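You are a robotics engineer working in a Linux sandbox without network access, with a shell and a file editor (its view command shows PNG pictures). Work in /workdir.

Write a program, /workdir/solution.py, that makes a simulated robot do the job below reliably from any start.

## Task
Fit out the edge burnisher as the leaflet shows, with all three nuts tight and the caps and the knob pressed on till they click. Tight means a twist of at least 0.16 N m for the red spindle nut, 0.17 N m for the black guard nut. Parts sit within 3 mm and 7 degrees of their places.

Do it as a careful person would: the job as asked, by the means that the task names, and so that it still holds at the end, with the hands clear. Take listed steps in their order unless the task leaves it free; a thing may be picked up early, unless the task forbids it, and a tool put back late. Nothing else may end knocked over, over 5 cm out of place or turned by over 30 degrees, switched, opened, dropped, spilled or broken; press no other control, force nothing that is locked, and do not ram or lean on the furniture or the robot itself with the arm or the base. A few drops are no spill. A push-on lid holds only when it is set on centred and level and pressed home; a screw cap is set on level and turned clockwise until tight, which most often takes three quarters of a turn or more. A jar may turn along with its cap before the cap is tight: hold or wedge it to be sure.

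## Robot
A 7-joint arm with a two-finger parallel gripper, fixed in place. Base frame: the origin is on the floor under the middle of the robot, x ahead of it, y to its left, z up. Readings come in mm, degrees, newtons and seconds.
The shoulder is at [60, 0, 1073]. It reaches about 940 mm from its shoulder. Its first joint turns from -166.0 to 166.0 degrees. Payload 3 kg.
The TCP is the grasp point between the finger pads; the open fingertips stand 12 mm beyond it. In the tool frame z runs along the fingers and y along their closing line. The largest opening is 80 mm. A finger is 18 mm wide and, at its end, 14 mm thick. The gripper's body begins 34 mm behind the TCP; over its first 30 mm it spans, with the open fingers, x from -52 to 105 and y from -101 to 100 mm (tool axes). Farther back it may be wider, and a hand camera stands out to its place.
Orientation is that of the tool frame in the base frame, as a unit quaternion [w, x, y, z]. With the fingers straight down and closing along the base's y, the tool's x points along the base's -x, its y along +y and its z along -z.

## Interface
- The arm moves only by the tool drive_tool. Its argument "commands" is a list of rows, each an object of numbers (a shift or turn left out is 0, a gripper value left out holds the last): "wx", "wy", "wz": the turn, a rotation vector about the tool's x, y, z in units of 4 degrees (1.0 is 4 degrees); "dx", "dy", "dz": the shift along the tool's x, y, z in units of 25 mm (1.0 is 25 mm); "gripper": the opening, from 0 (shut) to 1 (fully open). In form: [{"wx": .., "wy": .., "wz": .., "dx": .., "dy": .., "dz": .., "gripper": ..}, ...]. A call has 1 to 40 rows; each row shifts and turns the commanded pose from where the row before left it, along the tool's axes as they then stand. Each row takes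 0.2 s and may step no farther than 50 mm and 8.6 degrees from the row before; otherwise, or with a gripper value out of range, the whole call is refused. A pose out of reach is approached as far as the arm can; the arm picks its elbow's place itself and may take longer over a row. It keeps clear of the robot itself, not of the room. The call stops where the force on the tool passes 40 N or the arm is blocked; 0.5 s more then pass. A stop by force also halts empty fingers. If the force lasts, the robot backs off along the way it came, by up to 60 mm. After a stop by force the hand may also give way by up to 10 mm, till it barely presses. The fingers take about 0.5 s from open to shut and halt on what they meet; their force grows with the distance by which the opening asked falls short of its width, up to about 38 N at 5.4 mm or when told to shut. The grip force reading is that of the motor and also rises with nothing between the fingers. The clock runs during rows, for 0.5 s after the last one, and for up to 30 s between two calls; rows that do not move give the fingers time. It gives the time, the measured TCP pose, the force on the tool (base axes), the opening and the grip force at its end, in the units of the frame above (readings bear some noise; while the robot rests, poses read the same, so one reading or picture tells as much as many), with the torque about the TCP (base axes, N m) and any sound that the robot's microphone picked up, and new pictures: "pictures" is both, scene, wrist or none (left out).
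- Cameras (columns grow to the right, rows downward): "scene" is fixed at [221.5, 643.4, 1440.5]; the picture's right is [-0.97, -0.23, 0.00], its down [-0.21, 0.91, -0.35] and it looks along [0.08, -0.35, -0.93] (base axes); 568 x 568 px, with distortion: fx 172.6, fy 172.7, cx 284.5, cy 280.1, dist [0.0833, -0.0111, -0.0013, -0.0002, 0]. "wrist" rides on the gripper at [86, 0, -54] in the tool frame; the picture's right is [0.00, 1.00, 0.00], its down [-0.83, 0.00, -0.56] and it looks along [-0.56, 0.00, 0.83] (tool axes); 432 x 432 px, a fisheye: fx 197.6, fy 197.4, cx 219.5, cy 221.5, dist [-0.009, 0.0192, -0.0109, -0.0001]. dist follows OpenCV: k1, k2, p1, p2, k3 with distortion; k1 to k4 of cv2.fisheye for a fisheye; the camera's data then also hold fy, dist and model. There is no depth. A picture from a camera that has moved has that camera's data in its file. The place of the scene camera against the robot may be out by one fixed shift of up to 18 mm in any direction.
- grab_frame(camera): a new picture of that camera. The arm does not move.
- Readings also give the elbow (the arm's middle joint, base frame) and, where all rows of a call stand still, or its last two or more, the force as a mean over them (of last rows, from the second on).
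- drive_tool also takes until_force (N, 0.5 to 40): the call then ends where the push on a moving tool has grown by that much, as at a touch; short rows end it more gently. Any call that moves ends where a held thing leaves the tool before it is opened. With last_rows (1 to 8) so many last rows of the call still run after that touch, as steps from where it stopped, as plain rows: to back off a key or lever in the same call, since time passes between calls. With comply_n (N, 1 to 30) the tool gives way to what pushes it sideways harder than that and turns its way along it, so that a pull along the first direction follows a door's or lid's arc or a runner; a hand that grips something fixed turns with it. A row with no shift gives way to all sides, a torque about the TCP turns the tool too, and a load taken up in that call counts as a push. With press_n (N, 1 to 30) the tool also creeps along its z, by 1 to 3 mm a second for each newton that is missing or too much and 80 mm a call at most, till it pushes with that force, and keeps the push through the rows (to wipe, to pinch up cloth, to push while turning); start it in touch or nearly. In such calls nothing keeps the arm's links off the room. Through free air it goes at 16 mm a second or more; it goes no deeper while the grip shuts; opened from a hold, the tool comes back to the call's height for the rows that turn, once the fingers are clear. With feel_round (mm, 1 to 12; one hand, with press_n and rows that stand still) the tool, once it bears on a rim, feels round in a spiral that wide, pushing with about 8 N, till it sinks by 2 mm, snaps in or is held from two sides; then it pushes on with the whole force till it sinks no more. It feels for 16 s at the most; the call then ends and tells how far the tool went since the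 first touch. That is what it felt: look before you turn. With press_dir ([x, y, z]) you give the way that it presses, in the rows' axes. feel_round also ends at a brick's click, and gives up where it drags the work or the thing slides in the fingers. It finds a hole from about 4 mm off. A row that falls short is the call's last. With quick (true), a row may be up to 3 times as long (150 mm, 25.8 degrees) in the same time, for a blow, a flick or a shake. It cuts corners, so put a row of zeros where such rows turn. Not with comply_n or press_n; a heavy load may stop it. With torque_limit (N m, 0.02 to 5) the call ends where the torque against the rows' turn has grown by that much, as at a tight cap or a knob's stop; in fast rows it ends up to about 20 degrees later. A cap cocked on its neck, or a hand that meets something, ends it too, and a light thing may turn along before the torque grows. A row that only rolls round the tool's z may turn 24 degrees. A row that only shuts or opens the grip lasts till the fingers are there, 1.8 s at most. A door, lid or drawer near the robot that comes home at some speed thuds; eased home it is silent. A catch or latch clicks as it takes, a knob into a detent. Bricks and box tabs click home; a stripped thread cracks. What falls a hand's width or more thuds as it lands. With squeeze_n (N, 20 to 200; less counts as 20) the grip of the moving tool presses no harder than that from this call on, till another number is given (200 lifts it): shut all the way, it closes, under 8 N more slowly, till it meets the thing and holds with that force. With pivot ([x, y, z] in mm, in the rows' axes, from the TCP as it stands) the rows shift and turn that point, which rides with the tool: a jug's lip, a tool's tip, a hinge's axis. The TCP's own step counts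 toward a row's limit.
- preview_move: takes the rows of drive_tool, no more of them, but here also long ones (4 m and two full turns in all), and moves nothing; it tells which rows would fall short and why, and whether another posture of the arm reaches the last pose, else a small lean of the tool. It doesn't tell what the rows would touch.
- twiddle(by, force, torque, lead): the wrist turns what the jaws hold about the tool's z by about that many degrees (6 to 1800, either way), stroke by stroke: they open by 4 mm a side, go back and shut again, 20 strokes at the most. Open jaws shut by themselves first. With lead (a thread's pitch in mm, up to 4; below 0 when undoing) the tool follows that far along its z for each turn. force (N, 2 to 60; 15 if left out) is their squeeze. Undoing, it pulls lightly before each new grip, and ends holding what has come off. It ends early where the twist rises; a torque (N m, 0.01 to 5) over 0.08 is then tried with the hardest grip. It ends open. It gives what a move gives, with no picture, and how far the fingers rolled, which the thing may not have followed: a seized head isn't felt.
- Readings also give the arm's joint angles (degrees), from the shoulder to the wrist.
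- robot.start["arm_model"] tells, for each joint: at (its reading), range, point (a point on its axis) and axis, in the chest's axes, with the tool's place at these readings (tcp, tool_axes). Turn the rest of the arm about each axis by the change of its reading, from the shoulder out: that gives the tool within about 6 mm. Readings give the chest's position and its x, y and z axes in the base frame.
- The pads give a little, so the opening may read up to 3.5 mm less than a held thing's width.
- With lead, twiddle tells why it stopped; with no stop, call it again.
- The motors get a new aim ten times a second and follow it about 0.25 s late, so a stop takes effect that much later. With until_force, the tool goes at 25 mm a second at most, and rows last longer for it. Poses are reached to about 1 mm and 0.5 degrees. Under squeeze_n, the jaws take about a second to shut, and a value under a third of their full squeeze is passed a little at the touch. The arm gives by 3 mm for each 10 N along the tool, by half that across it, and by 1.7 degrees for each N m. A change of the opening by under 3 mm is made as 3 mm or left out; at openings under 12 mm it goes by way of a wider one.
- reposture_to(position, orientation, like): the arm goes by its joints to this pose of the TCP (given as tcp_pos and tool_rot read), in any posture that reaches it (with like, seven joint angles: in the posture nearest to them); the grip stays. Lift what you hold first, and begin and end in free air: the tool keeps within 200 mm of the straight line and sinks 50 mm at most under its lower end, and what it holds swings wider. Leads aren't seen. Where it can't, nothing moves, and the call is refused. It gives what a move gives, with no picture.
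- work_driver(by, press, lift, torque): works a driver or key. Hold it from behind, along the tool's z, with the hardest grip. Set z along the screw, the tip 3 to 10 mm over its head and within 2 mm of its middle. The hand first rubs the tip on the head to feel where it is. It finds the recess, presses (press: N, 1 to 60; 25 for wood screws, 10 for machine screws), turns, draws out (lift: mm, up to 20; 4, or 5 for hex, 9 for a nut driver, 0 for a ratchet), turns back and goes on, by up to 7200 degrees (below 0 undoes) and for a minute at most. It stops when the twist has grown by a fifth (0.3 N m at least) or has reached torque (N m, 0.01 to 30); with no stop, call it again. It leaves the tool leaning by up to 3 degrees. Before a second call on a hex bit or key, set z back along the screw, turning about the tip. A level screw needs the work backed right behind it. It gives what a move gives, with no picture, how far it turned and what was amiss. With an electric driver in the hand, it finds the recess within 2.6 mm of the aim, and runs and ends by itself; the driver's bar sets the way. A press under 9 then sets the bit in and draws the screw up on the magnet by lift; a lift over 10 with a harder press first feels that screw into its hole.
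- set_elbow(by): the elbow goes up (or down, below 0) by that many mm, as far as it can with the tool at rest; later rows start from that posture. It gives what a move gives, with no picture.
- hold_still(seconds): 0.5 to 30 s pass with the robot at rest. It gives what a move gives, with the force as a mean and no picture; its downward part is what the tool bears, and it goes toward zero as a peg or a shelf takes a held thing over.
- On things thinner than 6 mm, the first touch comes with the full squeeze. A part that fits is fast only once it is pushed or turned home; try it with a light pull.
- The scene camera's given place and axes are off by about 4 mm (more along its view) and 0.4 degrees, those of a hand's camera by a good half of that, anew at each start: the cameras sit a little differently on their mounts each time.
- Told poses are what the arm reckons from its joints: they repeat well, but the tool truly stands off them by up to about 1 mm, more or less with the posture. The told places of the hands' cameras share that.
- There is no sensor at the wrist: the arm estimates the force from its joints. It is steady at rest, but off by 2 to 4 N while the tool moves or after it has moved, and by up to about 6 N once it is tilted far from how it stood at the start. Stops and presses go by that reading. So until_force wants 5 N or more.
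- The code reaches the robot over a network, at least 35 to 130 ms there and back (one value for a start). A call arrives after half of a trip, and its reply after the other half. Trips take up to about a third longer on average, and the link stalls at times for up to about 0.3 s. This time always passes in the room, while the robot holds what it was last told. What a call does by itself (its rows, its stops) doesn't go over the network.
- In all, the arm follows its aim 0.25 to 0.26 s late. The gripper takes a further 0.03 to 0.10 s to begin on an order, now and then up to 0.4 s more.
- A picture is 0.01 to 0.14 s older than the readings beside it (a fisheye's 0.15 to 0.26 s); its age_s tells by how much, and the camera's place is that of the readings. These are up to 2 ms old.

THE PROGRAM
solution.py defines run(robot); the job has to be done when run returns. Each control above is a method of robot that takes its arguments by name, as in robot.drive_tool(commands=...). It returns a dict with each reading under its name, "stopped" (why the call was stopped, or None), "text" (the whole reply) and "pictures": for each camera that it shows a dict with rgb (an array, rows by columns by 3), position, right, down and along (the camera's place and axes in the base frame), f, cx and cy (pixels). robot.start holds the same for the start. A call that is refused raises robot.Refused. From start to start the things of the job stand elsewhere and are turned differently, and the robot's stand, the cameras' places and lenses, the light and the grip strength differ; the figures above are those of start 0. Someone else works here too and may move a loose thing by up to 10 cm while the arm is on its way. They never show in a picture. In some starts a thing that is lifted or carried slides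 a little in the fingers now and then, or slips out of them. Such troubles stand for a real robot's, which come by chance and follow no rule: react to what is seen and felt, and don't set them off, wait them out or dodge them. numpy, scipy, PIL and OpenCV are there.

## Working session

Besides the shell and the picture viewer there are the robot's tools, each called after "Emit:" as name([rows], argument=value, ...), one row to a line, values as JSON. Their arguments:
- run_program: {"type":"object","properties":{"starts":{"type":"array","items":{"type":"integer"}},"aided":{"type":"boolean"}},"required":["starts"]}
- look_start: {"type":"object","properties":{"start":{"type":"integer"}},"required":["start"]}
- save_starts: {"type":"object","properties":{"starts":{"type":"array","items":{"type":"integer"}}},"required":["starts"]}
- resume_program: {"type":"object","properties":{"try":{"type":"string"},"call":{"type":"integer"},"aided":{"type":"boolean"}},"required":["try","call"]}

Start 0 reads:
time: 0.0
tcp_pos: [255.5, 286.0, 1146.8]
tool_rot: [0.0, 0.0, 1.0, 0.0]
contact_force: [0.0, 0.0, 0.0]
wrist_torque: [0.0, 0.0, 0.0]
gripper_width: 79.9
grasp_force: 0.0
joint angles: [8.2, -49.9, 35.6, 141.9, 26.7, 82.9, 29.4]
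elbow: [-143.0, 18.9, 1328.0]
chest position: [0.1, -0.1, 1073.0]
chest axes: [[1.0, 0.0, 0.0], [0.0, 1.0, 0.0], [0.0, 0.0, 1.0]]
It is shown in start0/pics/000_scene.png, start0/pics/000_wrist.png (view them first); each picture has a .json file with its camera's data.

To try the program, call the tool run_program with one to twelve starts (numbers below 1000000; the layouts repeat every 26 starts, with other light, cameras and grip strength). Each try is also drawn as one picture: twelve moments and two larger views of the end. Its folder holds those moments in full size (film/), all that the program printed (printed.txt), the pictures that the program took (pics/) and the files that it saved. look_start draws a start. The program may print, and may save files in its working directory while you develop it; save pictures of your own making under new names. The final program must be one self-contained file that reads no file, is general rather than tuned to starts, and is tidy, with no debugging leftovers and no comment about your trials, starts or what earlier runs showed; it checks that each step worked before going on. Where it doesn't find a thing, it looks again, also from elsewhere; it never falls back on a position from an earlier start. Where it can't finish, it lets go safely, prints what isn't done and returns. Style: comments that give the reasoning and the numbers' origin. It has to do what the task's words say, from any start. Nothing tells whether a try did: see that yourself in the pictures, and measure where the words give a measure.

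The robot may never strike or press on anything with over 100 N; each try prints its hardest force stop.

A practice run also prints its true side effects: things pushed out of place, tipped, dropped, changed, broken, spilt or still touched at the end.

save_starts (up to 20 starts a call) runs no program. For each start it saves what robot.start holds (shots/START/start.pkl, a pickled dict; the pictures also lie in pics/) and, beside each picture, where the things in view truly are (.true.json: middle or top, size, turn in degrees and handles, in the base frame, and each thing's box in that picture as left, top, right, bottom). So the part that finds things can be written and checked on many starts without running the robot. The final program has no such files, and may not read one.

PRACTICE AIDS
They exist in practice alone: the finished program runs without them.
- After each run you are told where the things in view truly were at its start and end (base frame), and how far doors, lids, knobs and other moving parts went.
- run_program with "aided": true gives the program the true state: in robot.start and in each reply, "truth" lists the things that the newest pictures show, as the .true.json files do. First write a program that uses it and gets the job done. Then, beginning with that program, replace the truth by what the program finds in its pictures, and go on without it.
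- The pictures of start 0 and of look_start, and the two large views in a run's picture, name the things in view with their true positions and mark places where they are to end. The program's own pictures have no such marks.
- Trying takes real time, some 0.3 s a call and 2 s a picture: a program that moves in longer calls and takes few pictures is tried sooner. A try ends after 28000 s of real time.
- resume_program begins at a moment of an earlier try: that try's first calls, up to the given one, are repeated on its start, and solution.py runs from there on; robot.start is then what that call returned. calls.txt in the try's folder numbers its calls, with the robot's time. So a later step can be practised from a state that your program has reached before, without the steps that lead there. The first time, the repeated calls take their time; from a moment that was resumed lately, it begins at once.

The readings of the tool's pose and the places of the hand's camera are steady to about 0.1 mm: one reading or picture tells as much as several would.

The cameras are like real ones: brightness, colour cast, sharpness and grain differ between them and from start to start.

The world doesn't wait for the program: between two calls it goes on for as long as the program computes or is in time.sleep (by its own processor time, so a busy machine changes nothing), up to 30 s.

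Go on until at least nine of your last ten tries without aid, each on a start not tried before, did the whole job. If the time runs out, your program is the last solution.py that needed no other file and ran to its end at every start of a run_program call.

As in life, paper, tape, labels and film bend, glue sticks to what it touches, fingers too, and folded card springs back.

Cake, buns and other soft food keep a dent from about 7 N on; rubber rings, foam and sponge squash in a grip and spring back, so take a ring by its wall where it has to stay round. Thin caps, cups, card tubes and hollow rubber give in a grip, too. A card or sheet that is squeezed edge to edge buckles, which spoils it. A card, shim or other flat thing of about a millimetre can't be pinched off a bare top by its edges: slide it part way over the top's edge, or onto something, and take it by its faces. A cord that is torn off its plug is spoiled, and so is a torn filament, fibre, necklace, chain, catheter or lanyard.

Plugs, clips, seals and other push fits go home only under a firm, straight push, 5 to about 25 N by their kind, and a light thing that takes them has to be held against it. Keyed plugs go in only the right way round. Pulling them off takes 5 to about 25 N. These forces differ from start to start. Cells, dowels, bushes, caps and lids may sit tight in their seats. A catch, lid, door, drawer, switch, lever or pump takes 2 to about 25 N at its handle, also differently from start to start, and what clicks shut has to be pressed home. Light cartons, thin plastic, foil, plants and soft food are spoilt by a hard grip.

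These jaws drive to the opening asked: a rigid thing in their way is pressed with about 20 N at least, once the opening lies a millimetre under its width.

```bash
cd /workdir; ls -laR . | head -50; cat start0/pics/*.json; nproc; free -g; python3 -V; python3 -c "import cv2, scipy, numpy; print(cv2.__version__, scipy.__version__, numpy.__version__)"; pip list 2>/dev/null
```

```text
.:
total 16
drwxr-xr-x  4 agent agent 4096 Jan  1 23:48 .
drwxr-xr-x 22 root  root  4096 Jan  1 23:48 ..
drwxr-xr-x  2 agent agent 4096 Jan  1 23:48 pics
drwxr-xr-x  3 agent agent 4096 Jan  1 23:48 start0

./pics:
total 8
drwxr-xr-x 2 agent agent 4096 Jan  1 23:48 .
drwxr-xr-x 4 agent agent 4096 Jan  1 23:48 ..

./start0:
total 12
drwxr-xr-x 3 agent agent 4096 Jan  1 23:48 .
drwxr-xr-x 4 agent agent 4096 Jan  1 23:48 ..
drwxr-xr-x 2 agent agent 4096 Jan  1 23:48 pics

./start0/pics:
total 712
drwxr-xr-x 2 agent agent   4096 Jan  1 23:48 .
drwxr-xr-x 3 agent agent   4096 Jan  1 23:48 ..
-rw-r--r-- 1 agent agent    276 Jan  1  1970 000_scene.json
-rw-r--r-- 1 agent agent 433173 Jan  1  1970 000_scene.png
-rw-r--r-- 1 agent agent    272 Jan  1  1970 000_wrist.json
-rw-r--r-- 1 agent agent 278338 Jan  1  1970 000_wrist.png
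{"position": [221.5, 643.4, 1440.5], "right": [-0.9738, -0.2272, 0.0], "down": [-0.2124, 0.9104, -0.355], "along": [0.0807, -0.3457, -0.9349], "f": 172.6, "cx": 284.5, "cy": 280.1, "fy": 172.7, "dist": [0.0833, -0.0111, -0.0013, -0.0002, 0], "model": "radial", "age_s": 0.062}{"position": [168.8, 286.4, 1200.8], "right": [0.0011, 1.0, -0.0006], "down": [0.8272, -0.0005, 0.5618], "along": [0.5618, -0.0012, -0.8272], "f": 197.6, "cx": 219.5, "cy": 221.5, "fy": 197.4, "dist": [-0.009, 0.0192, -0.0109, -0.0001], "model": "fisheye", "age_s": 0.184}2
               total        used        free      shared  buff/cache   available
Mem:               3           0           3           0           0           3
Swap:              0           0           0
Python 3.13.15
4.12.0 1.16.1 2.3.5
```

View /workdir/start0/pics/000_scene.png

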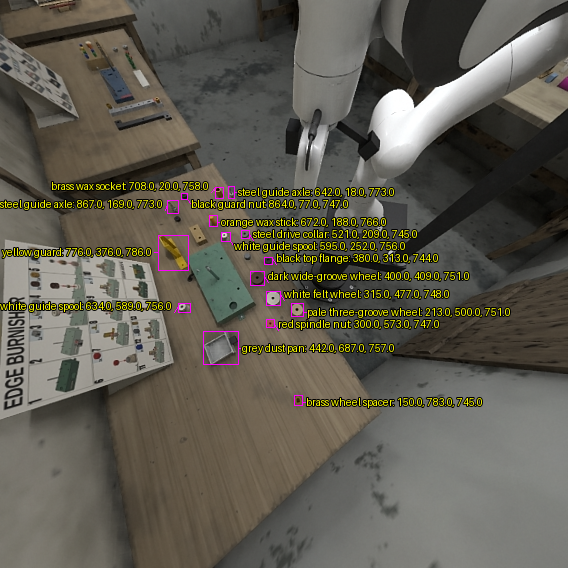

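View /workdir/start0/pics/000_wrist.png

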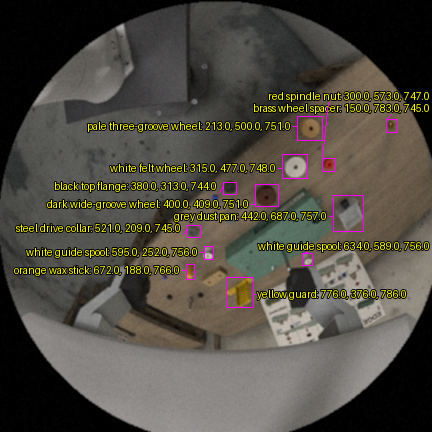

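Emit:
save_starts(starts=[0,1,2,3,4,5,6,7,8,9,10,11,12,13,14,15,16,17,18,19])

```text
shots/0: start.pkl, pics/000_scene.true.json, pics/000_wrist.true.json
shots/1: start.pkl, pics/000_scene.true.json, pics/000_wrist.true.json
shots/2: start.pkl, pics/000_scene.true.json, pics/000_wrist.true.json
shots/3: start.pkl, pics/000_scene.true.json, pics/000_wrist.true.json
shots/4: start.pkl, pics/000_scene.true.json, pics/000_wrist.true.json
shots/5: start.pkl, pics/000_scene.true.json, pics/000_wrist.true.json
shots/6: start.pkl, pics/000_scene.true.json, pics/000_wrist.true.json
shots/7: start.pkl, pics/000_scene.true.json, pics/000_wrist.true.json
shots/8: start.pkl, pics/000_scene.true.json, pics/000_wrist.true.json
shots/9: start.pkl, pics/000_scene.true.json, pics/000_wrist.true.json
shots/10: start.pkl, pics/000_scene.true.json, pics/000_wrist.true.json
shots/11: start.pkl, pics/000_scene.true.json, pics/000_wrist.true.json
shots/12: start.pkl, pics/000_scene.true.json, pics/000_wrist.true.json
shots/13: start.pkl, pics/000_scene.true.json, pics/000_wrist.true.json
shots/14: start.pkl, pics/000_scene.true.json, pics/000_wrist.true.json
shots/15: start.pkl, pics/000_scene.true.json, pics/000_wrist.true.json
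shots/16: start.pkl, pics/000_scene.true.json, pics/000_wrist.true.json
shots/17: start.pkl, pics/000_scene.true.json, pics/000_wrist.true.json
shots/18: start.pkl, pics/000_scene.true.json, pics/000_wrist.true.json
shots/19: start.pkl, pics/000_scene.true.json, pics/000_wrist.true.json
```

```bash
cd /workdir; ls shots/0 shots/0/pics; python3 -c "
import json,pickle
d=json.load(open('shots/0/pics/000_scene.true.json'))
print(type(d))
for x in (d if isinstance(d,list) else d.items()): print(x)
s=pickle.load(open('shots/0/start.pkl','rb'))
for k,v in s.items():
    if k!='pictures': print(k,v)
    else:
        for c,p in v.items(): print(c,{a:(b.shape if hasattr(b,'shape') else b) for a,b in p.items()})
"
```

```text
shots/0:
pics
start.pkl

shots/0/pics:
000_scene.json
000_scene.png
000_scene.true.json
000_wrist.json
000_wrist.png
000_wrist.true.json
<class 'dict'>
('time_s', 0.0)
('things', [{'name': 'steel drive collar', 'centre': [521.0, 209.0, 745.0], 'size': [36.0, 36.0, 10.0], 'yaw': -31.0, 'tilt': 0, 'foot_top_z': [740.0, 750.0], 'box': [241, 230, 249, 238]}, {'name': 'white felt wheel', 'centre': [315.0, 477.0, 748.0], 'size': [56.0, 56.0, 16.0], 'yaw': 31.0, 'tilt': 0, 'foot_top_z': [740.0, 756.0], 'box': [266, 291, 280, 305]}, {'name': 'brass wheel spacer', 'centre': [150.0, 783.0, 745.0], 'size': [24.0, 23.0, 10.0], 'yaw': -28.0, 'tilt': 0, 'foot_top_z': [740.0, 750.0], 'box': [294, 395, 302, 405]}, {'name': 'dark wide-groove wheel', 'centre': [400.0, 409.0, 751.0], 'size': [54.0, 54.0, 22.0], 'yaw': 95.0, 'tilt': 0, 'foot_top_z': [740.0, 762.0], 'box': [250, 271, 264, 285]}, {'name': 'pale three-groove wheel', 'centre': [213.0, 500.0, 751.0], 'size': [46.0, 46.0, 22.0], 'yaw': -117.0, 'tilt': 0, 'foot_top_z': [740.0, 762.0], 'box': [291, 303, 303, 316]}, {'name':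 'black top flange', 'centre': [380.0, 313.0, 744.0], 'size': [32.0, 32.0, 9.0], 'yaw': 64.0, 'tilt': 0, 'foot_top_z': [740.0, 749.0], 'box': [264, 257, 272, 264]}, {'name': 'grey dust pan', 'centre': [442.0, 687.0, 757.0], 'size': [80.0, 103.0, 34.0], 'yaw': -47.0, 'tilt': 0, 'foot_top_z': [740.0, 774.0], 'box': [203, 331, 238, 364]}, {'name': 'yellow guard', 'centre': [776.0, 376.0, 786.0], 'size': [170.0, 30.0, 92.0], 'yaw': -41.0, 'tilt': 0, 'foot_top_z': [740.0, 832.0], 'box': [158, 235, 188, 270]}, {'name': 'steel guide axle', 'centre': [867.0, 169.0, 773.0], 'size': [18.0, 18.0, 67.0], 'yaw': -64.0, 'tilt': 0, 'foot_top_z': [740.0, 807.0], 'box': [167, 200, 178, 213]}, {'name': 'white guide spool', 'centre': [634.0, 589.0, 756.0], 'size': [26.0, 25.0, 32.0], 'yaw': -153.0, 'tilt': 0, 'foot_top_z': [740.0, 772.0], 'box': [178, 303, 190, 312]}, {'name': 'steel guide axle', 'centre': [642.0, 18.0, 773.0], 'size': [18.0, 18.0, 67.0], 'yaw': -50.0, 'tilt': 0, 'foot_top_z': [740.0, 807.0], 'box': [228, 186, 234, 198]}, {'name': 'white guide spool', 'centre': [595.0, 252.0, 756.0], 'size': [26.0, 25.0, 32.0], 'yaw': -173.0, 'tilt': 0, 'foot_top_z': [740.0, 772.0], 'box': [221, 232, 230, 241]}, {'name': 'brass wax socket', 'centre': [708.0, 20.0, 758.0], 'size': [28.0, 28.0, 36.0], 'yaw': 76.0, 'tilt': 0, 'foot_top_z': [740.0, 776.0], 'box': [215, 187, 223, 198]}, {'name': 'orange wax stick', 'centre': [672.0, 188.0, 766.0], 'size': [21.0, 21.0, 52.0], 'yaw': 105.0, 'tilt': 0, 'foot_top_z': [740.0, 792.0], 'box': [209, 215, 217, 226]}, {'name': 'red spindle nut', 'centre': [300.0, 573.0, 747.0], 'size': [30.0, 30.0, 15.0], 'yaw': 13.0, 'tilt': 0, 'foot_top_z': [740.0, 755.0], 'box': [266, 319, 274, 327]}, {'name': 'black guard nut', 'centre': [864.0, 77.0, 747.0], 'size':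 [25.0, 25.0, 15.0], 'yaw': -113.0, 'tilt': 0, 'foot_top_z': [740.0, 755.0], 'box': [181, 193, 187, 199]}])
stopped None
text time: 0.0
tcp_pos: [255.5, 286.0, 1146.8]
tool_rot: [0.0, 0.0, 1.0, 0.0]
contact_force: [0.0, 0.0, 0.0]
wrist_torque: [0.0, 0.0, 0.0]
gripper_width: 79.9
grasp_force: 0.0
joint angles: [8.2, -49.9, 35.6, 141.9, 26.7, 82.9, 29.4]
elbow: [-143.0, 18.9, 1328.0]
chest position: [0.1, -0.1, 1073.0]
chest axes: [[1.0, 0.0, 0.0], [0.0, 1.0, 0.0], [0.0, 0.0, 1.0]]
time 0.0
tcp_pos [255.5, 286.0, 1146.8]
tool_rot [0.0, 0.0, 1.0, 0.0]
contact_force [0.0, 0.0, 0.0]
wrist_torque [0.0, 0.0, 0.0]
gripper_width 79.9
grasp_force 0.0
joint angles [8.2, -49.9, 35.6, 141.9, 26.7, 82.9, 29.4]
elbow [-143.0, 18.9, 1328.0]
chest position [0.1, -0.1, 1073.0]
chest axes [[1.0, 0.0, 0.0], [0.0, 1.0, 0.0], [0.0, 0.0, 1.0]]
scene {'position': (3,), 'right': (3,), 'down': (3,), 'along': (3,), 'f': 172.6, 'cx': 284.5, 'cy': 280.1, 'fy': 172.7, 'dist': (5,), 'model': 'radial', 'age_s': 0.062, 'rgb': (568, 568, 3)}
wrist {'position': (3,), 'right': (3,), 'down': (3,), 'along': (3,), 'f': 197.6, 'cx': 219.5, 'cy': 221.5, 'fy': 197.4, 'dist': (4,), 'model': 'fisheye', 'age_s': 0.184, 'rgb': (432, 432, 3)}
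arm_model {'at': [8.15, -49.9, 35.58, 141.94, 26.67, 82.86, 29.37], 'range': [[-164.0, 164.0], [-99.0, 99.0], [-164.0, 164.0], [6.0, 174.0], [-164.0, 164.0], [-33.0, 179.0], [-209.0, 119.0]], 'point': [[60.0, 0.0, 0.0], [60.0, 0.0, 0.0], [-179.3, -34.3, 203.5], [-143.3, 19.4, 254.9], [178.7, 242.8, 280.5], [178.7, 242.8, 280.5], [255.4, 286.0, 173.6]], 'axis': [[0.0, 0.0, 1.0], [-0.1418, 0.9899, 0.0], [-0.7572, -0.1085, 0.6441], [-0.4864, 0.7519, -0.4451], [0.865, 0.4863, -0.1237], [-0.49, 0.8717, 0.0003], [0.0003, 0.0006, -1.0]], 'slides': [False, False, False, False, False, False, False], 'tcp': [255.5, 286.1, 73.6], 'tool_axes': [[-1.0, 0.0005, -0.0003], [0.0005, 1.0, 0.0006], [0.0003, 0.0006, -1.0]]}
```

```bash
cd /workdir; python3 -c "
import json,pickle
for i in range(20):
    s=pickle.load(open(f'shots/{i}/start.pkl','rb'))
    print('==',i,s['tcp_pos'],s['tool_rot'],s['chest position'],s['pictures']['scene']['position'], s['pictures']['scene']['f'], s['pictures']['scene']['rgb'].shape,s['pictures']['wrist']['f'],s['pictures']['wrist']['rgb'].shape)
    T={}
    for c in ('scene','wrist'):
        d=json.load(open(f'shots/{i}/pics/000_{c}.true.json'))
        for t in d['things']: T[(t['name'],tuple(t['centre']))]=t
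    if i<4:
      for k in sorted(T): t=T[k]; print('  ',t['name'],t['centre'],t['size'],t['yaw'],t['tilt'],t['foot_top_z'],[ (a,b) for a,b in t.items() if a not in ('name','centre','size','yaw','tilt','foot_top_z','box')])
    else: print(len(T), sorted(set(k[0] for k in T)))
"
python3 -c "
import cv2,numpy as np
ims=[cv2.imread(f'shots/{i}/pics/000_scene.png') for i in range(6)]
cv2.imwrite('/tmp/a.png',np.vstack([np.hstack(ims[:3]),np.hstack(ims[3:])]))
"
```

```text
== 0 [255.5, 286.0, 1146.8] [0.0, 0.0, 1.0, 0.0] [0.1, -0.1, 1073.0] [ 221.5  643.4 1440.5] 172.6 (568, 568, 3) 197.6 (432, 432, 3)
   black guard nut [864.0, 77.0, 747.0] [25.0, 25.0, 15.0] -113.0 0 [740.0, 755.0] []
   black top flange [380.0, 313.0, 744.0] [32.0, 32.0, 9.0] 64.0 0 [740.0, 749.0] []
   brass wax socket [708.0, 20.0, 758.0] [28.0, 28.0, 36.0] 76.0 0 [740.0, 776.0] []
   brass wheel spacer [150.0, 783.0, 745.0] [24.0, 23.0, 10.0] -28.0 0 [740.0, 750.0] []
   dark wide-groove wheel [400.0, 409.0, 751.0] [54.0, 54.0, 22.0] 95.0 0 [740.0, 762.0] []
   grey dust pan [442.0, 687.0, 757.0] [80.0, 103.0, 34.0] -47.0 0 [740.0, 774.0] []
   orange wax stick [672.0, 188.0, 766.0] [21.0, 21.0, 52.0] 105.0 0 [740.0, 792.0] []
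   pale three-groove wheel [213.0, 500.0, 751.0] [46.0, 46.0, 22.0] -117.0 0 [740.0, 762.0] []
   red spindle nut [300.0, 573.0, 747.0] [30.0, 30.0, 15.0] 13.0 0 [740.0, 755.0] []
   steel drive collar [521.0, 209.0, 745.0] [36.0, 36.0, 10.0] -31.0 0 [740.0, 750.0] []
   steel guide axle [642.0, 18.0, 773.0] [18.0, 18.0, 67.0] -50.0 0 [740.0, 807.0] []
   steel guide axle [867.0, 169.0, 773.0] [18.0, 18.0, 67.0] -64.0 0 [740.0, 807.0] []
   white felt wheel [315.0, 477.0, 748.0] [56.0, 56.0, 16.0] 31.0 0 [740.0, 756.0] []
   white guide spool [595.0, 252.0, 756.0] [26.0, 25.0, 32.0] -173.0 0 [740.0, 772.0] []
   white guide spool [634.0, 589.0, 756.0] [26.0, 25.0, 32.0] -153.0 0 [740.0, 772.0] []
   yellow guard [776.0, 376.0, 786.0] [170.0, 30.0, 92.0] -41.0 0 [740.0, 832.0] []
== 1 [153.9, 487.8, 1132.0] [0.0, 0.0, 1.0, -0.001] [-0.1, -0.1, 1072.9] [ 394.1  644.3 1441.1] 203.3 (568, 568, 3) 197.6 (432, 432, 3)
   black top flange [645.0, 429.0, 744.0] [32.0, 32.0, 9.0] 49.0 0 [740.0, 749.0] []
   blue axle cap [615.0, 47.0, 746.0] [16.0, 16.0, 13.0] -43.0 0 [740.0, 753.0] []
   brass wax socket [626.0, -77.0, 758.0] [28.0, 28.0, 36.0] 126.0 0 [740.0, 776.0] []
   brass wheel spacer [414.0, 635.0, 745.0] [24.0, 23.0, 10.0] 96.0 0 [740.0, 750.0] []
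   dark wide-groove wheel [379.0, 559.0, 751.0] [54.0, 54.0, 22.0] -151.0 0 [740.0, 762.0] []
   grey dust pan [528.0, 624.0, 757.0] [80.0, 103.0, 34.0] -12.0 0 [740.0, 774.0] []
   orange wax stick [341.0, 77.0, 766.0] [21.0, 21.0, 52.0] 45.0 0 [740.0, 792.0] []
   pale three-groove wheel [429.0, 767.0, 751.0] [46.0, 46.0, 22.0] -160.0 0 [740.0, 762.0] []
   red spindle nut [700.0, 577.0, 747.0] [30.0, 30.0, 15.0] 95.0 0 [740.0, 755.0] []
   steel drive collar [453.0, 457.0, 745.0] [36.0, 36.0, 10.0] -10.0 0 [740.0, 750.0] []
   steel guide axle [340.0, 274.0, 773.0] [18.0, 18.0, 67.0] 93.0 0 [740.0, 807.0] []
   steel guide axle [471.0, -116.0, 773.0] [18.0, 18.0, 67.0] -104.0 0 [740.0, 807.0] []
   white felt wheel [387.0, 356.0, 748.0] [56.0, 56.0, 16.0] 62.0 0 [740.0, 756.0] []
   white guide spool [432.0, 50.0, 756.0] [26.0, 25.0, 32.0] -121.0 0 [740.0, 772.0] []
   white guide spool [603.0, -161.0, 756.0] [26.0, 25.0, 32.0] 15.0 0 [740.0, 772.0] []
   yellow guard [733.0, -18.0, 786.0] [170.0, 30.0, 92.0] -127.0 0 [740.0, 832.0] []
== 2 [423.4, 33.9, 1058.1] [0.0, 0.0, 1.0, 0.0] [-0.1, 0.1, 1073.0] [ 405.4  639.7 1283.2] 172.6 (568, 568, 3) 197.6 (432, 432, 3)
   black top flange [613.0, 277.0, 744.0] [32.0, 32.0, 9.0] 82.0 0 [740.0, 749.0] []
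   blue axle cap [396.0, -102.0, 746.0] [16.0, 16.0, 13.0] -82.0 0 [740.0, 753.0] []
   brass wax socket [329.0, 169.0, 758.0] [28.0, 28.0, 36.0] -31.0 0 [740.0, 776.0] []
   brass wheel spacer [380.0, 28.0, 745.0] [24.0, 23.0, 10.0] 26.0 0 [740.0, 750.0] []
   dark wide-groove wheel [340.0, 452.0, 751.0] [54.0, 54.0, 22.0] 45.0 0 [740.0, 762.0] []
   grey dust pan [498.0, 423.0, 757.0] [80.0, 103.0, 34.0] 153.0 0 [740.0, 774.0] []
   orange wax stick [292.0, -326.0, 766.0] [21.0, 21.0, 52.0] 13.0 0 [740.0, 792.0] []
   pale three-groove wheel [365.0, 582.0, 751.0] [46.0, 46.0, 22.0] 147.0 0 [740.0, 762.0] []
   red spindle nut [385.0, 127.0, 747.0] [30.0, 30.0, 15.0] -43.0 0 [740.0, 755.0] []
   steel drive collar [345.0, -49.0, 745.0] [36.0, 36.0, 10.0] -72.0 0 [740.0, 750.0] []
   steel guide axle [304.0, 96.0, 773.0] [18.0, 18.0, 67.0] -74.0 0 [740.0, 807.0] []
   steel guide axle [680.0, 52.0, 773.0] [18.0, 18.0, 67.0] -15.0 0 [740.0, 807.0] []
   white felt wheel [379.0, 338.0, 748.0] [56.0, 56.0, 16.0] 145.0 0 [740.0, 756.0] []
   white guide spool [482.0, -456.0, 756.0] [26.0, 25.0, 32.0] 6.0 0 [740.0, 772.0] []
   white guide spool [540.0, -382.0, 756.0] [26.0, 25.0, 32.0] 11.0 0 [740.0, 772.0] []
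   yellow guard [609.0, -162.0, 786.0] [170.0, 30.0, 92.0] 52.0 0 [740.0, 832.0] []
== 3 [427.8, 305.0, 1134.5] [-0.001, -0.002, 1.0, -0.001] [-0.0, -0.0, 1073.0] [ 399.4 -486.6 1444.7] 215.6 (568, 568, 3) 197.6 (432, 432, 3)
   black top flange [528.0, 352.0, 744.0] [32.0, 32.0, 9.0] -40.0 0 [740.0, 749.0] []
   blue axle cap [506.0, 41.0, 746.0] [16.0, 16.0, 13.0] 152.0 0 [740.0, 753.0] []
   brass wax socket [445.0, -297.0, 758.0] [28.0, 28.0, 36.0] -11.0 0 [740.0, 776.0] []
   brass wheel spacer [536.0, 182.0, 745.0] [24.0, 23.0, 10.0] -119.0 0 [740.0, 750.0] []
   dark wide-groove wheel [523.0, 262.0, 751.0] [54.0, 54.0, 22.0] 145.0 0 [740.0, 762.0] []
   grey dust pan [702.0, 400.0, 757.0] [80.0, 103.0, 34.0] 96.0 0 [740.0, 774.0] []
   orange wax stick [791.0, 12.0, 766.0] [21.0, 21.0, 52.0] -102.0 0 [740.0, 792.0] []
   pale three-groove wheel [723.0, 569.0, 751.0] [46.0, 46.0, 22.0] -154.0 0 [740.0, 762.0] []
   red spindle nut [549.0, 415.0, 747.0] [30.0, 30.0, 15.0] 33.0 0 [740.0, 755.0] []
   steel drive collar [780.0, 244.0, 745.0] [36.0, 36.0, 10.0] 113.0 0 [740.0, 750.0] []
   steel guide axle [607.0, -342.0, 773.0] [18.0, 18.0, 67.0] -95.0 0 [740.0, 807.0] []
   steel guide axle [757.0, 135.0, 773.0] [18.0, 18.0, 67.0] 42.0 0 [740.0, 807.0] []
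   white felt wheel [468.0, 534.0, 748.0] [56.0, 56.0, 16.0] -145.0 0 [740.0, 756.0] []
   white guide spool [451.0, 77.0, 756.0] [26.0, 25.0, 32.0] 9.0 0 [740.0, 772.0] []
   white guide spool [489.0, -82.0, 756.0] [26.0, 25.0, 32.0] 174.0 0 [740.0, 772.0] []
   yellow guard [847.0, -294.0, 786.0] [170.0, 30.0, 92.0] 107.0 0 [740.0, 832.0] []
== 4 [328.3, 276.8, 1139.2] [0.001, 0.0, 1.0, 0.001] [0.1, 0.0, 1073.1] [ 402.9  489.1 1282.9] 172.6 (568, 568, 3) 197.6 (432, 432, 3)
16 ['black guard nut', 'black top flange', 'brass wax socket', 'brass wheel spacer', 'dark wide-groove wheel', 'grey dust pan', 'orange wax stick', 'pale three-groove wheel', 'red spindle nut', 'steel drive collar', 'steel guide axle', 'white felt wheel', 'white guide spool', 'yellow guard']
== 5 [412.8, 23.7, 1159.7] [0.0, 0.0, 1.0, 0.0] [-0.0, -0.0, 1073.1] [ 226.3  493.7 1441.5] 172.6 (568, 568, 3) 197.6 (432, 432, 3)
16 ['black guard nut', 'black top flange', 'brass wax socket', 'brass wheel spacer', 'dark wide-groove wheel', 'grey dust pan', 'orange wax stick', 'pale three-groove wheel', 'red spindle nut', 'steel drive collar', 'steel guide axle', 'white felt wheel', 'white guide spool', 'yellow guard']
== 6 [387.2, 390.6, 1055.6] [-0.001, 0.001, 1.0, 0.001] [0.0, 0.1, 1073.0] [  57.3  503.2 1281. ] 172.6 (568, 568, 3) 197.6 (432, 432, 3)
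16 ['black top flange', 'blue axle cap', 'brass wax socket', 'brass wheel spacer', 'dark wide-groove wheel', 'grey dust pan', 'orange wax stick', 'pale three-groove wheel', 'red spindle nut', 'steel drive collar', 'steel guide axle', 'white felt wheel', 'white guide spool', 'yellow guard']
== 7 [405.2, 104.6, 1082.3] [0.0, 0.0, 1.0, 0.0] [-0.3, 0.1, 1072.8] [ 396.2  494.  1440.6] 210.1 (568, 568, 3) 197.6 (432, 432, 3)
16 ['black top flange', 'blue axle cap', 'brass wax socket', 'brass wheel spacer', 'dark wide-groove wheel', 'grey dust pan', 'orange wax stick', 'pale three-groove wheel', 'red spindle nut', 'steel drive collar', 'steel guide axle', 'white felt wheel', 'white guide spool', 'yellow guard']
== 8 [208.3, 477.8, 1158.4] [0.0, -0.001, 1.0, 0.0] [0.1, 0.2, 1073.1] [ 403.1 -482.8 1290.5] 259.8 (568, 568, 3) 197.6 (432, 432, 3)
16 ['black top flange', 'blue axle cap', 'brass wax socket', 'brass wheel spacer', 'dark wide-groove wheel', 'grey dust pan', 'orange wax stick', 'pale three-groove wheel', 'red spindle nut', 'steel drive collar', 'steel guide axle', 'white felt wheel', 'white guide spool', 'yellow guard']
== 9 [371.8, 311.5, 1057.4] [0.0, -0.001, 1.0, -0.001] [0.0, -0.0, 1073.1] [ 227.7 -633.7 1451.6] 201.7 (568, 568, 3) 197.6 (432, 432, 3)
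16 ['black guard nut', 'black top flange', 'brass wax socket', 'brass wheel spacer', 'dark wide-groove wheel', 'grey dust pan', 'orange wax stick', 'pale three-groove wheel', 'red spindle nut', 'steel drive collar', 'steel guide axle', 'white felt wheel', 'white guide spool', 'yellow guard']
== 10 [302.8, 470.8, 1111.6] [0.0, 0.0, 1.0, 0.0] [-0.1, 0.0, 1073.0] [ 223.  -486.8 1444.9] 223.4 (568, 568, 3) 197.6 (432, 432, 3)
16 ['black top flange', 'blue axle cap', 'brass wax socket', 'brass wheel spacer', 'dark wide-groove wheel', 'grey dust pan', 'orange wax stick', 'pale three-groove wheel', 'red spindle nut', 'steel drive collar', 'steel guide axle', 'white felt wheel', 'white guide spool', 'yellow guard']
== 11 [257.9, 411.4, 1158.9] [0.001, 0.0, 1.0, 0.001] [-0.2, 0.0, 1073.0] [ 398.1  642.4 1440.9] 237.2 (568, 568, 3) 197.6 (432, 432, 3)
16 ['black top flange', 'blue axle cap', 'brass wax socket', 'brass wheel spacer', 'dark wide-groove wheel', 'grey dust pan', 'orange wax stick', 'pale three-groove wheel', 'red spindle nut', 'steel drive collar', 'steel guide axle', 'white felt wheel', 'white guide spool', 'yellow guard']
== 12 [322.0, -362.8, 1132.8] [0.0, 0.001, 1.0, 0.001] [-0.1, -0.0, 1073.1] [ 402.3 -637.1 1284.4] 187.8 (568, 568, 3) 197.6 (432, 432, 3)
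16 ['black top flange', 'blue axle cap', 'brass wax socket', 'brass wheel spacer', 'dark wide-groove wheel', 'grey dust pan', 'orange wax stick', 'pale three-groove wheel', 'red spindle nut', 'steel drive collar', 'steel guide axle', 'white felt wheel', 'white guide spool', 'yellow guard']
== 13 [358.3, 121.5, 1114.9] [-0.001, 0.0, 1.0, -0.001] [-0.0, -0.1, 1072.8] [ 398.6 -487.2 1444.3] 224.2 (568, 568, 3) 197.6 (432, 432, 3)
16 ['black top flange', 'blue axle cap', 'brass wax socket', 'brass wheel spacer', 'dark wide-groove wheel', 'grey dust pan', 'orange wax stick', 'pale three-groove wheel', 'red spindle nut', 'steel drive collar', 'steel guide axle', 'white felt wheel', 'white guide spool', 'yellow guard']
== 14 [297.5, 325.7, 1143.1] [0.004, -0.003, 1.0, -0.002] [0.0, 0.2, 1073.1] [ 401.5  643.6 1280.4] 172.6 (568, 568, 3) 197.6 (432, 432, 3)
16 ['black top flange', 'blue axle cap', 'brass wax socket', 'brass wheel spacer', 'dark wide-groove wheel', 'grey dust pan', 'orange wax stick', 'pale three-groove wheel', 'red spindle nut', 'steel drive collar', 'steel guide axle', 'white felt wheel', 'white guide spool', 'yellow guard']
== 15 [287.0, 456.7, 1064.2] [-0.001, 0.003, 1.0, 0.0] [-0.1, 0.1, 1073.0] [ 400.4 -484.1 1447.8] 234.1 (568, 568, 3) 197.6 (432, 432, 3)
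16 ['black top flange', 'blue axle cap', 'brass wax socket', 'brass wheel spacer', 'dark wide-groove wheel', 'grey dust pan', 'orange wax stick', 'pale three-groove wheel', 'red spindle nut', 'steel drive collar', 'steel guide axle', 'white felt wheel', 'white guide spool', 'yellow guard']
== 16 [299.5, 472.6, 1090.4] [-0.001, -0.001, 1.0, -0.001] [-0.0, -0.0, 1073.0] [ 398.   645.2 1439.9] 224.5 (568, 568, 3) 197.6 (432, 432, 3)
16 ['black top flange', 'blue axle cap', 'brass wax socket', 'brass wheel spacer', 'dark wide-groove wheel', 'grey dust pan', 'orange wax stick', 'pale three-groove wheel', 'red spindle nut', 'steel drive collar', 'steel guide axle', 'white felt wheel', 'white guide spool', 'yellow guard']
== 17 [374.1, 31.8, 1142.3] [-0.001, 0.003, 1.0, 0.003] [-0.1, 0.2, 1073.0] [ 227.7  642.6 1442.5] 193.5 (568, 568, 3) 197.6 (432, 432, 3)
16 ['black guard nut', 'black top flange', 'brass wax socket', 'brass wheel spacer', 'dark wide-groove wheel', 'grey dust pan', 'orange wax stick', 'pale three-groove wheel', 'red spindle nut', 'steel drive collar', 'steel guide axle', 'white felt wheel', 'white guide spool', 'yellow guard']
== 18 [183.0, 439.7, 1115.6] [0.0, -0.001, 1.0, -0.001] [0.1, -0.1, 1072.8] [ 396.8  496.7 1439.8] 224.9 (568, 568, 3) 197.6 (432, 432, 3)
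16 ['black top flange', 'blue axle cap', 'brass wax socket', 'brass wheel spacer', 'dark wide-groove wheel', 'grey dust pan', 'orange wax stick', 'pale three-groove wheel', 'red spindle nut', 'steel drive collar', 'steel guide axle', 'white felt wheel', 'white guide spool', 'yellow guard']
== 19 [-102.2, 447.7, 1090.7] [0.0, 0.0, 1.0, 0.0] [-0.1, 0.2, 1073.0] [ 397.8 -482.7 1450.5] 226.5 (568, 568, 3) 197.6 (432, 432, 3)
16 ['black top flange', 'blue axle cap', 'brass wax socket', 'brass wheel spacer', 'dark wide-groove wheel', 'grey dust pan', 'orange wax stick', 'pale three-groove wheel', 'red spindle nut', 'steel drive collar', 'steel guide axle', 'white felt wheel', 'white guide spool', 'yellow guard']
```

View /tmp/a.png

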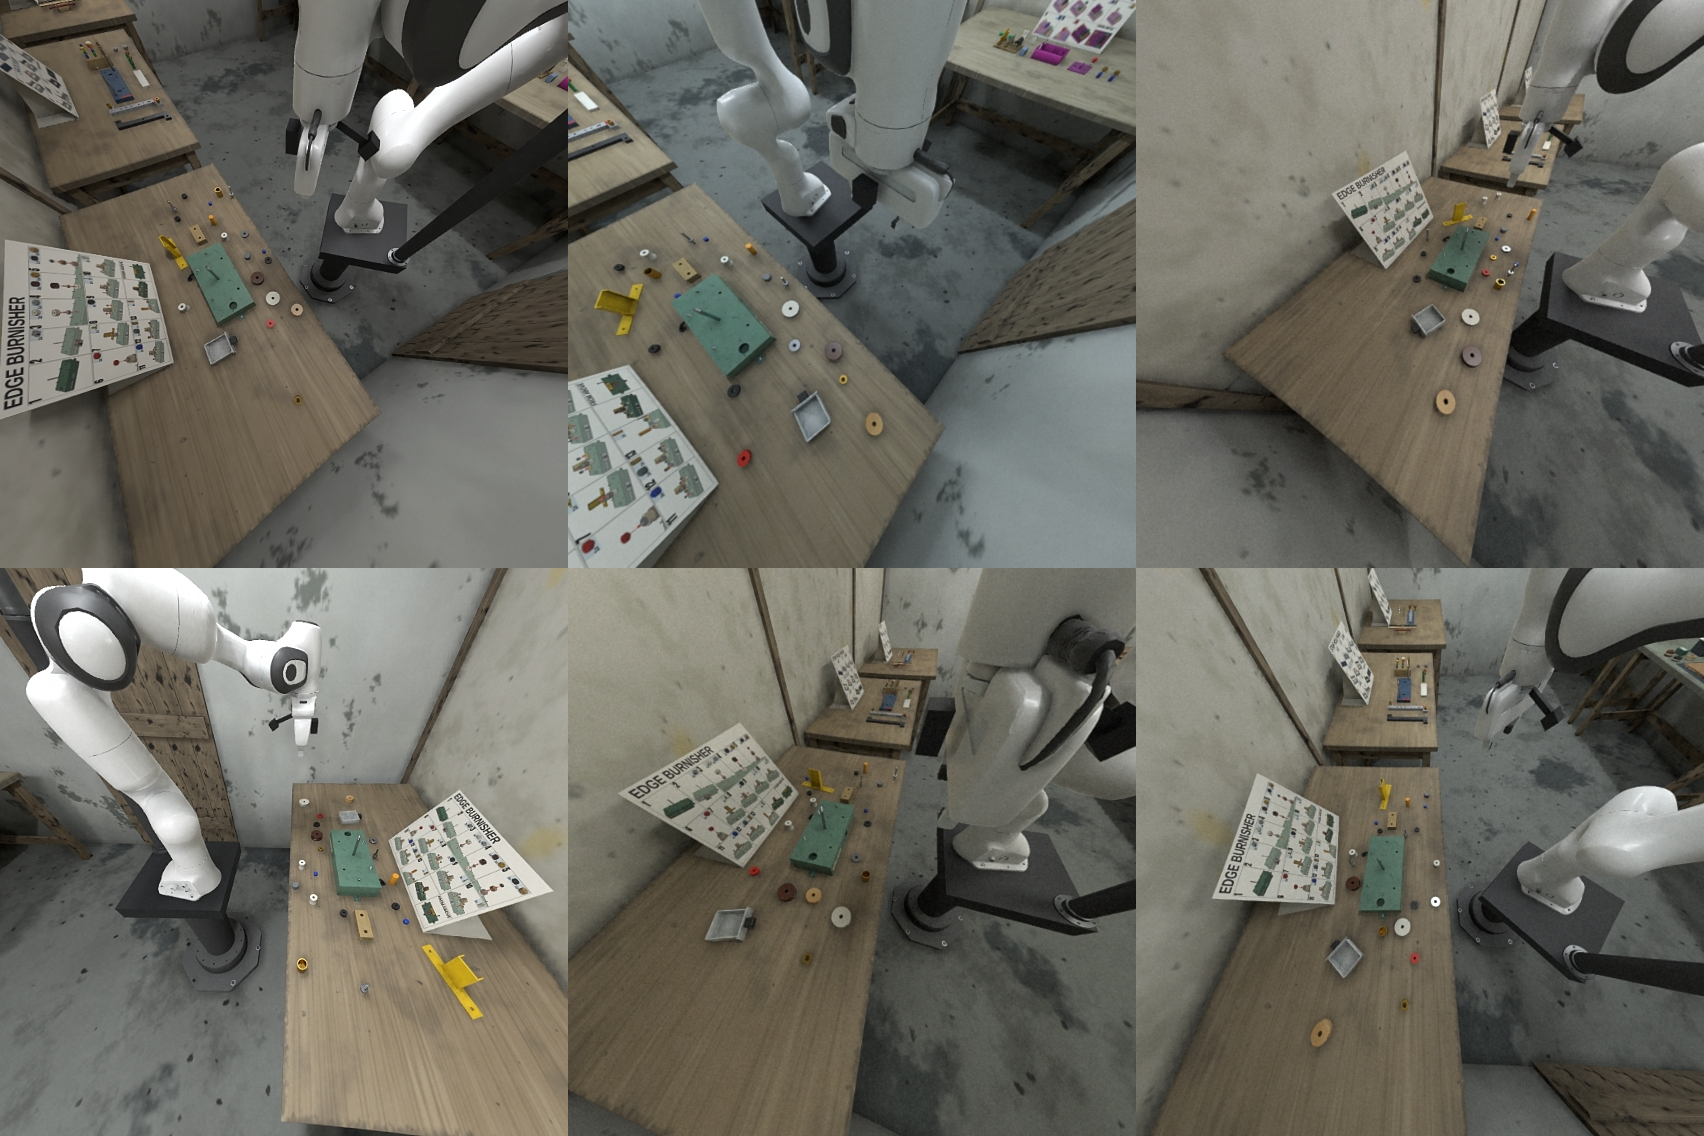

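```bash
mkdir -p /workdir/dev && cd /workdir && cat > dev/base.py <<'EOF'
import math, json, pickle
import numpy as np, cv2
from scipy.spatial.transform import Rotation as Rot

class Cam:
    def __init__(s, d):
        s.rgb = d.get('rgb'); s.p = np.array(d['position'], float)
        R = np.array([d['right'], d['down'], d['along']], float).T
        u,_,vt = np.linalg.svd(R); s.R = u@vt
        s.f=d['f']; s.fy=d.get('fy',s.f); s.cx=d['cx']; s.cy=d['cy']
        s.k=np.array(d.get('dist',[0]*5),float); s.fish = d.get('model')=='fisheye'
    def project(s, P):
        q=(np.asarray(P,float)-s.p)@s.R
        x,y,z=q[...,0],q[...,1],q[...,2]; k=s.k
        if s.fish:
            r=np.hypot(x,y)+1e-9; t=np.arctan2(r,z); t2=t*t
            d=t*(1+t2*(k[0]+t2*(k[1]+t2*(k[2]+t2*k[3]))))/r
            u,v=x*d,y*d
        else:
            z=np.maximum(z,1e-6); x=x/z;y=y/z; r2=x*x+y*y; g=1+r2*(k[0]+r2*(k[1]+r2*k[4]))
            u=x*g+2*k[2]*x*y+k[3]*(r2+2*x*x); v=y*g+k[2]*(r2+2*y*y)+2*k[3]*x*y
        return np.stack([s.f*u+s.cx,s.fy*v+s.cy],-1)
    def ray(s, uv):
        uv=np.asarray(uv,float); u=(uv[...,0]-s.cx)/s.f; v=(uv[...,1]-s.cy)/s.fy; k=s.k
        if s.fish:
            d=np.hypot(u,v)+1e-9; t=d.copy()
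            for _ in range(8):
                t2=t*t; t=d/(1+t2*(k[0]+t2*(k[1]+t2*(k[2]+t2*k[3]))))
            q=np.stack([u/d*np.sin(t),v/d*np.sin(t),np.cos(t)],-1)
        else:
            x,y=u.copy(),v.copy()
            for _ in range(20):
                r2=x*x+y*y; g=1+r2*(k[0]+r2*(k[1]+r2*k[4]))
                x,y=(u-2*k[2]*x*y-k[3]*(r2+2*x*x))/g,(v-k[2]*(r2+2*y*y)-2*k[3]*x*y)/g
            q=np.stack([x,y,np.ones_like(x)],-1); q/=np.linalg.norm(q,axis=-1,keepdims=True)
        return q@s.R.T
    def on_plane(s,uv,z):
        r=s.ray(uv); return s.p+r*((z-s.p[2])/r[...,2])[...,None]
def load(path):
    d=json.load(open(path.replace('.png','.json'))); d['rgb']=cv2.imread(path)[...,::-1].copy(); return Cam(d)
def pose(r):
    w,x,y,z=r['tool_rot']; return np.array(r['tcp_pos'],float), Rot.from_quat([x,y,z,w]).as_matrix()
def rows(p0,R0,p1,R1,step=45,turn=8):
    rv=Rot.from_matrix(R0.T@R1).as_rotvec()
    n=max(1,math.ceil(np.linalg.norm(p1-p0)/step),math.ceil(math.degrees(np.linalg.norm(rv))/turn))
    out=[];R=R0
    for i in range(n):
        d=R.T@(p1-p0)/n/25; w=np.degrees(rv)/n/4
        out.append(dict(dx=d[0],dy=d[1],dz=d[2],wx=w[0],wy=w[1],wz=w[2]))
        R=R@Rot.from_rotvec(rv/n).as_matrix()
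    return [{k:float(v) for k,v in o.items()} for o in out]
def down(yaw):
    return Rot.from_euler('z',yaw,degrees=True).as_matrix()@np.diag([-1.,1,-1])
EOF
python3 -c "
import sys; sys.path.insert(0,'dev')
from base import *
c=load('shots/0/pics/000_scene.png')
print(c.on_plane(np.array([[152,265],[173,363],[191,255],[222,243],[254,305],[220,323]]),740))
print(c.ray(np.array([5,240])),c.p)
im=cv2.resize(cv2.imread('shots/0/pics/000_scene.png')[170:430,0:330],None,fx=4,fy=4,interpolation=cv2.INTER_CUBIC); cv2.imwrite('/tmp/a.png',im)
"
```

```text
[[852.1832339  446.72773707 740.        ]
 [594.65890234 779.77362907 740.        ]
 [716.87355709 362.77879266 740.        ]
 [606.95352411 270.92142048 740.        ]
 [378.92611182 519.12036974 740.        ]
 [486.83691745 616.57486778 740.        ]]
[ 0.86417946 -0.11618763 -0.48958584] [ 221.5  643.4 1440.5]
```

View /tmp/a.png

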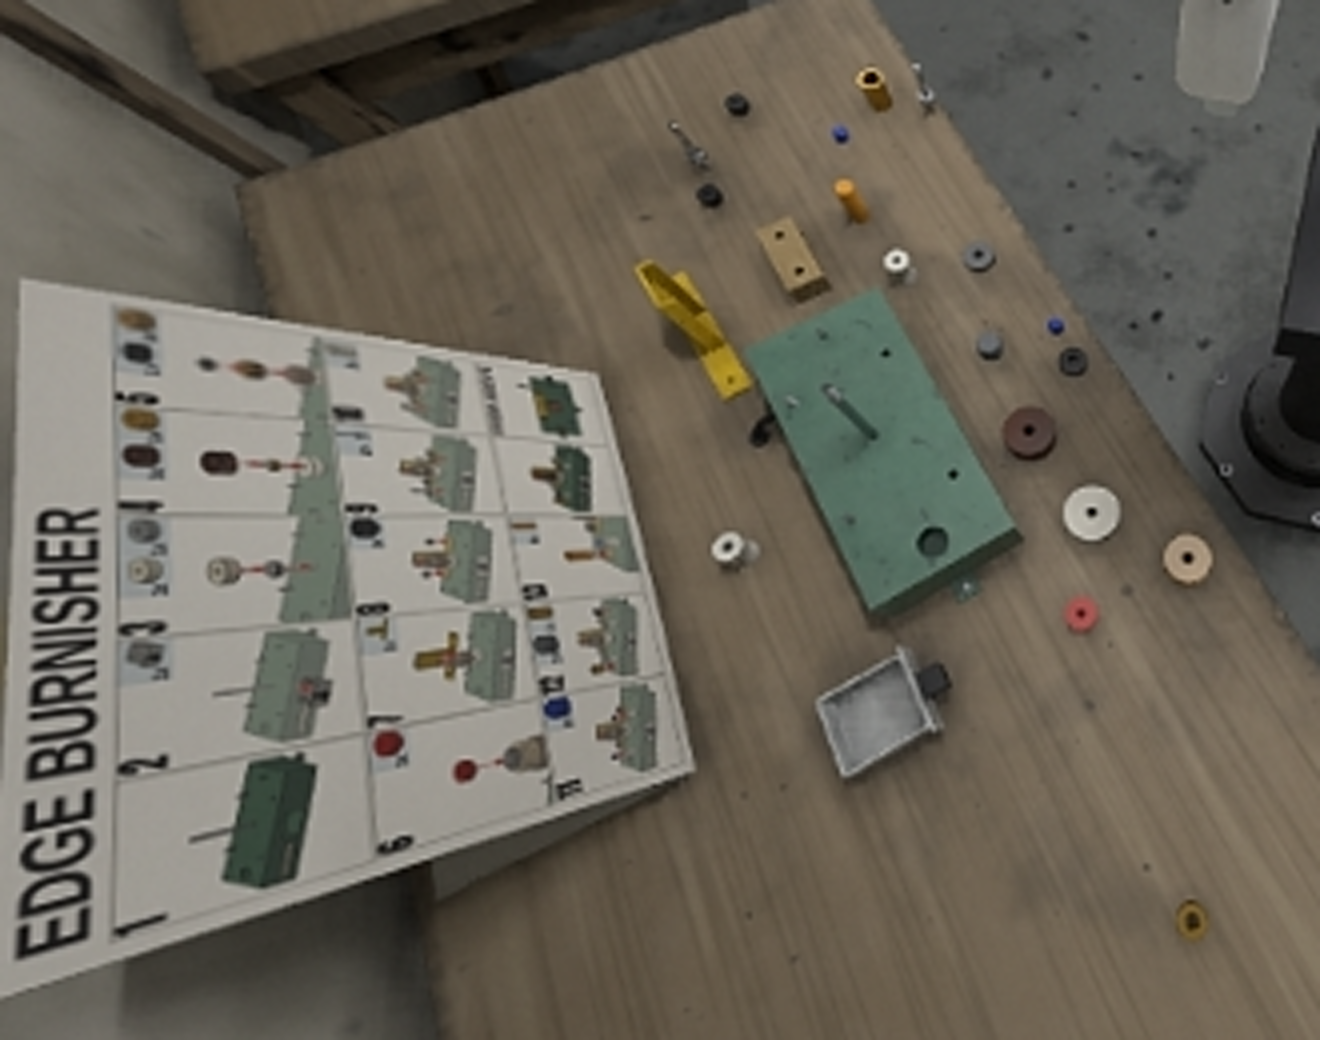

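```bash
cd /workdir && cat dev/base.py > solution.py && cat >> solution.py <<'EOF'

def run(robot):
    import os,sys
    print(os.getcwd(), sys.version, os.listdir('.'), os.path.exists('/workdir/dev/base.py'))
    st={'r':robot.start}
    def go(p,R,pic='none'):
        p0,R0=pose(st['r'])
        r=robot.drive_tool(commands=rows(p0,R0,np.array(p,float),R),pictures='none'); st['r']=r
        if pic!='none':
            r2=robot.grab_frame(camera=pic)
            print({k:v for k,v in r2.items() if k!='pictures'})
        print(np.round(p),r['tcp_pos'],r['stopped'])
        return r
    u=np.array([.612,-.791,0]); n=np.array([.791,.612,0]); z=np.array([0,0,1.])
    o=np.array([595,780,740.]); v=(155*n+274*z)/315; N=np.cross(u,v)
    print(N)
    yaw=math.degrees(math.atan2(n[1],n[0]))
    R=down(yaw)@Rot.from_euler('y',45,degrees=True).as_matrix()
    print(R)
    r=go(o+u*210+v*200+N*200,R,'wrist')
    print(r)
    for b,As in ((260,(60,160,260,360)),(180,(360,260,160,60)),(100,(60,160,260,360))):
        for a in As:
            go(o+u*a+v*(b+70)+N*55,R,'wrist')
    go(o+u*210+v*200+N*200,R)
    c=np.array([545,440,740.])
    go(c+z*250,down(yaw),'wrist')
    go(c+z*200-n*60,down(yaw),'wrist')
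    go(c+z*80-n*170,down(yaw),'wrist')
EOF
```

```text
(no output)
```

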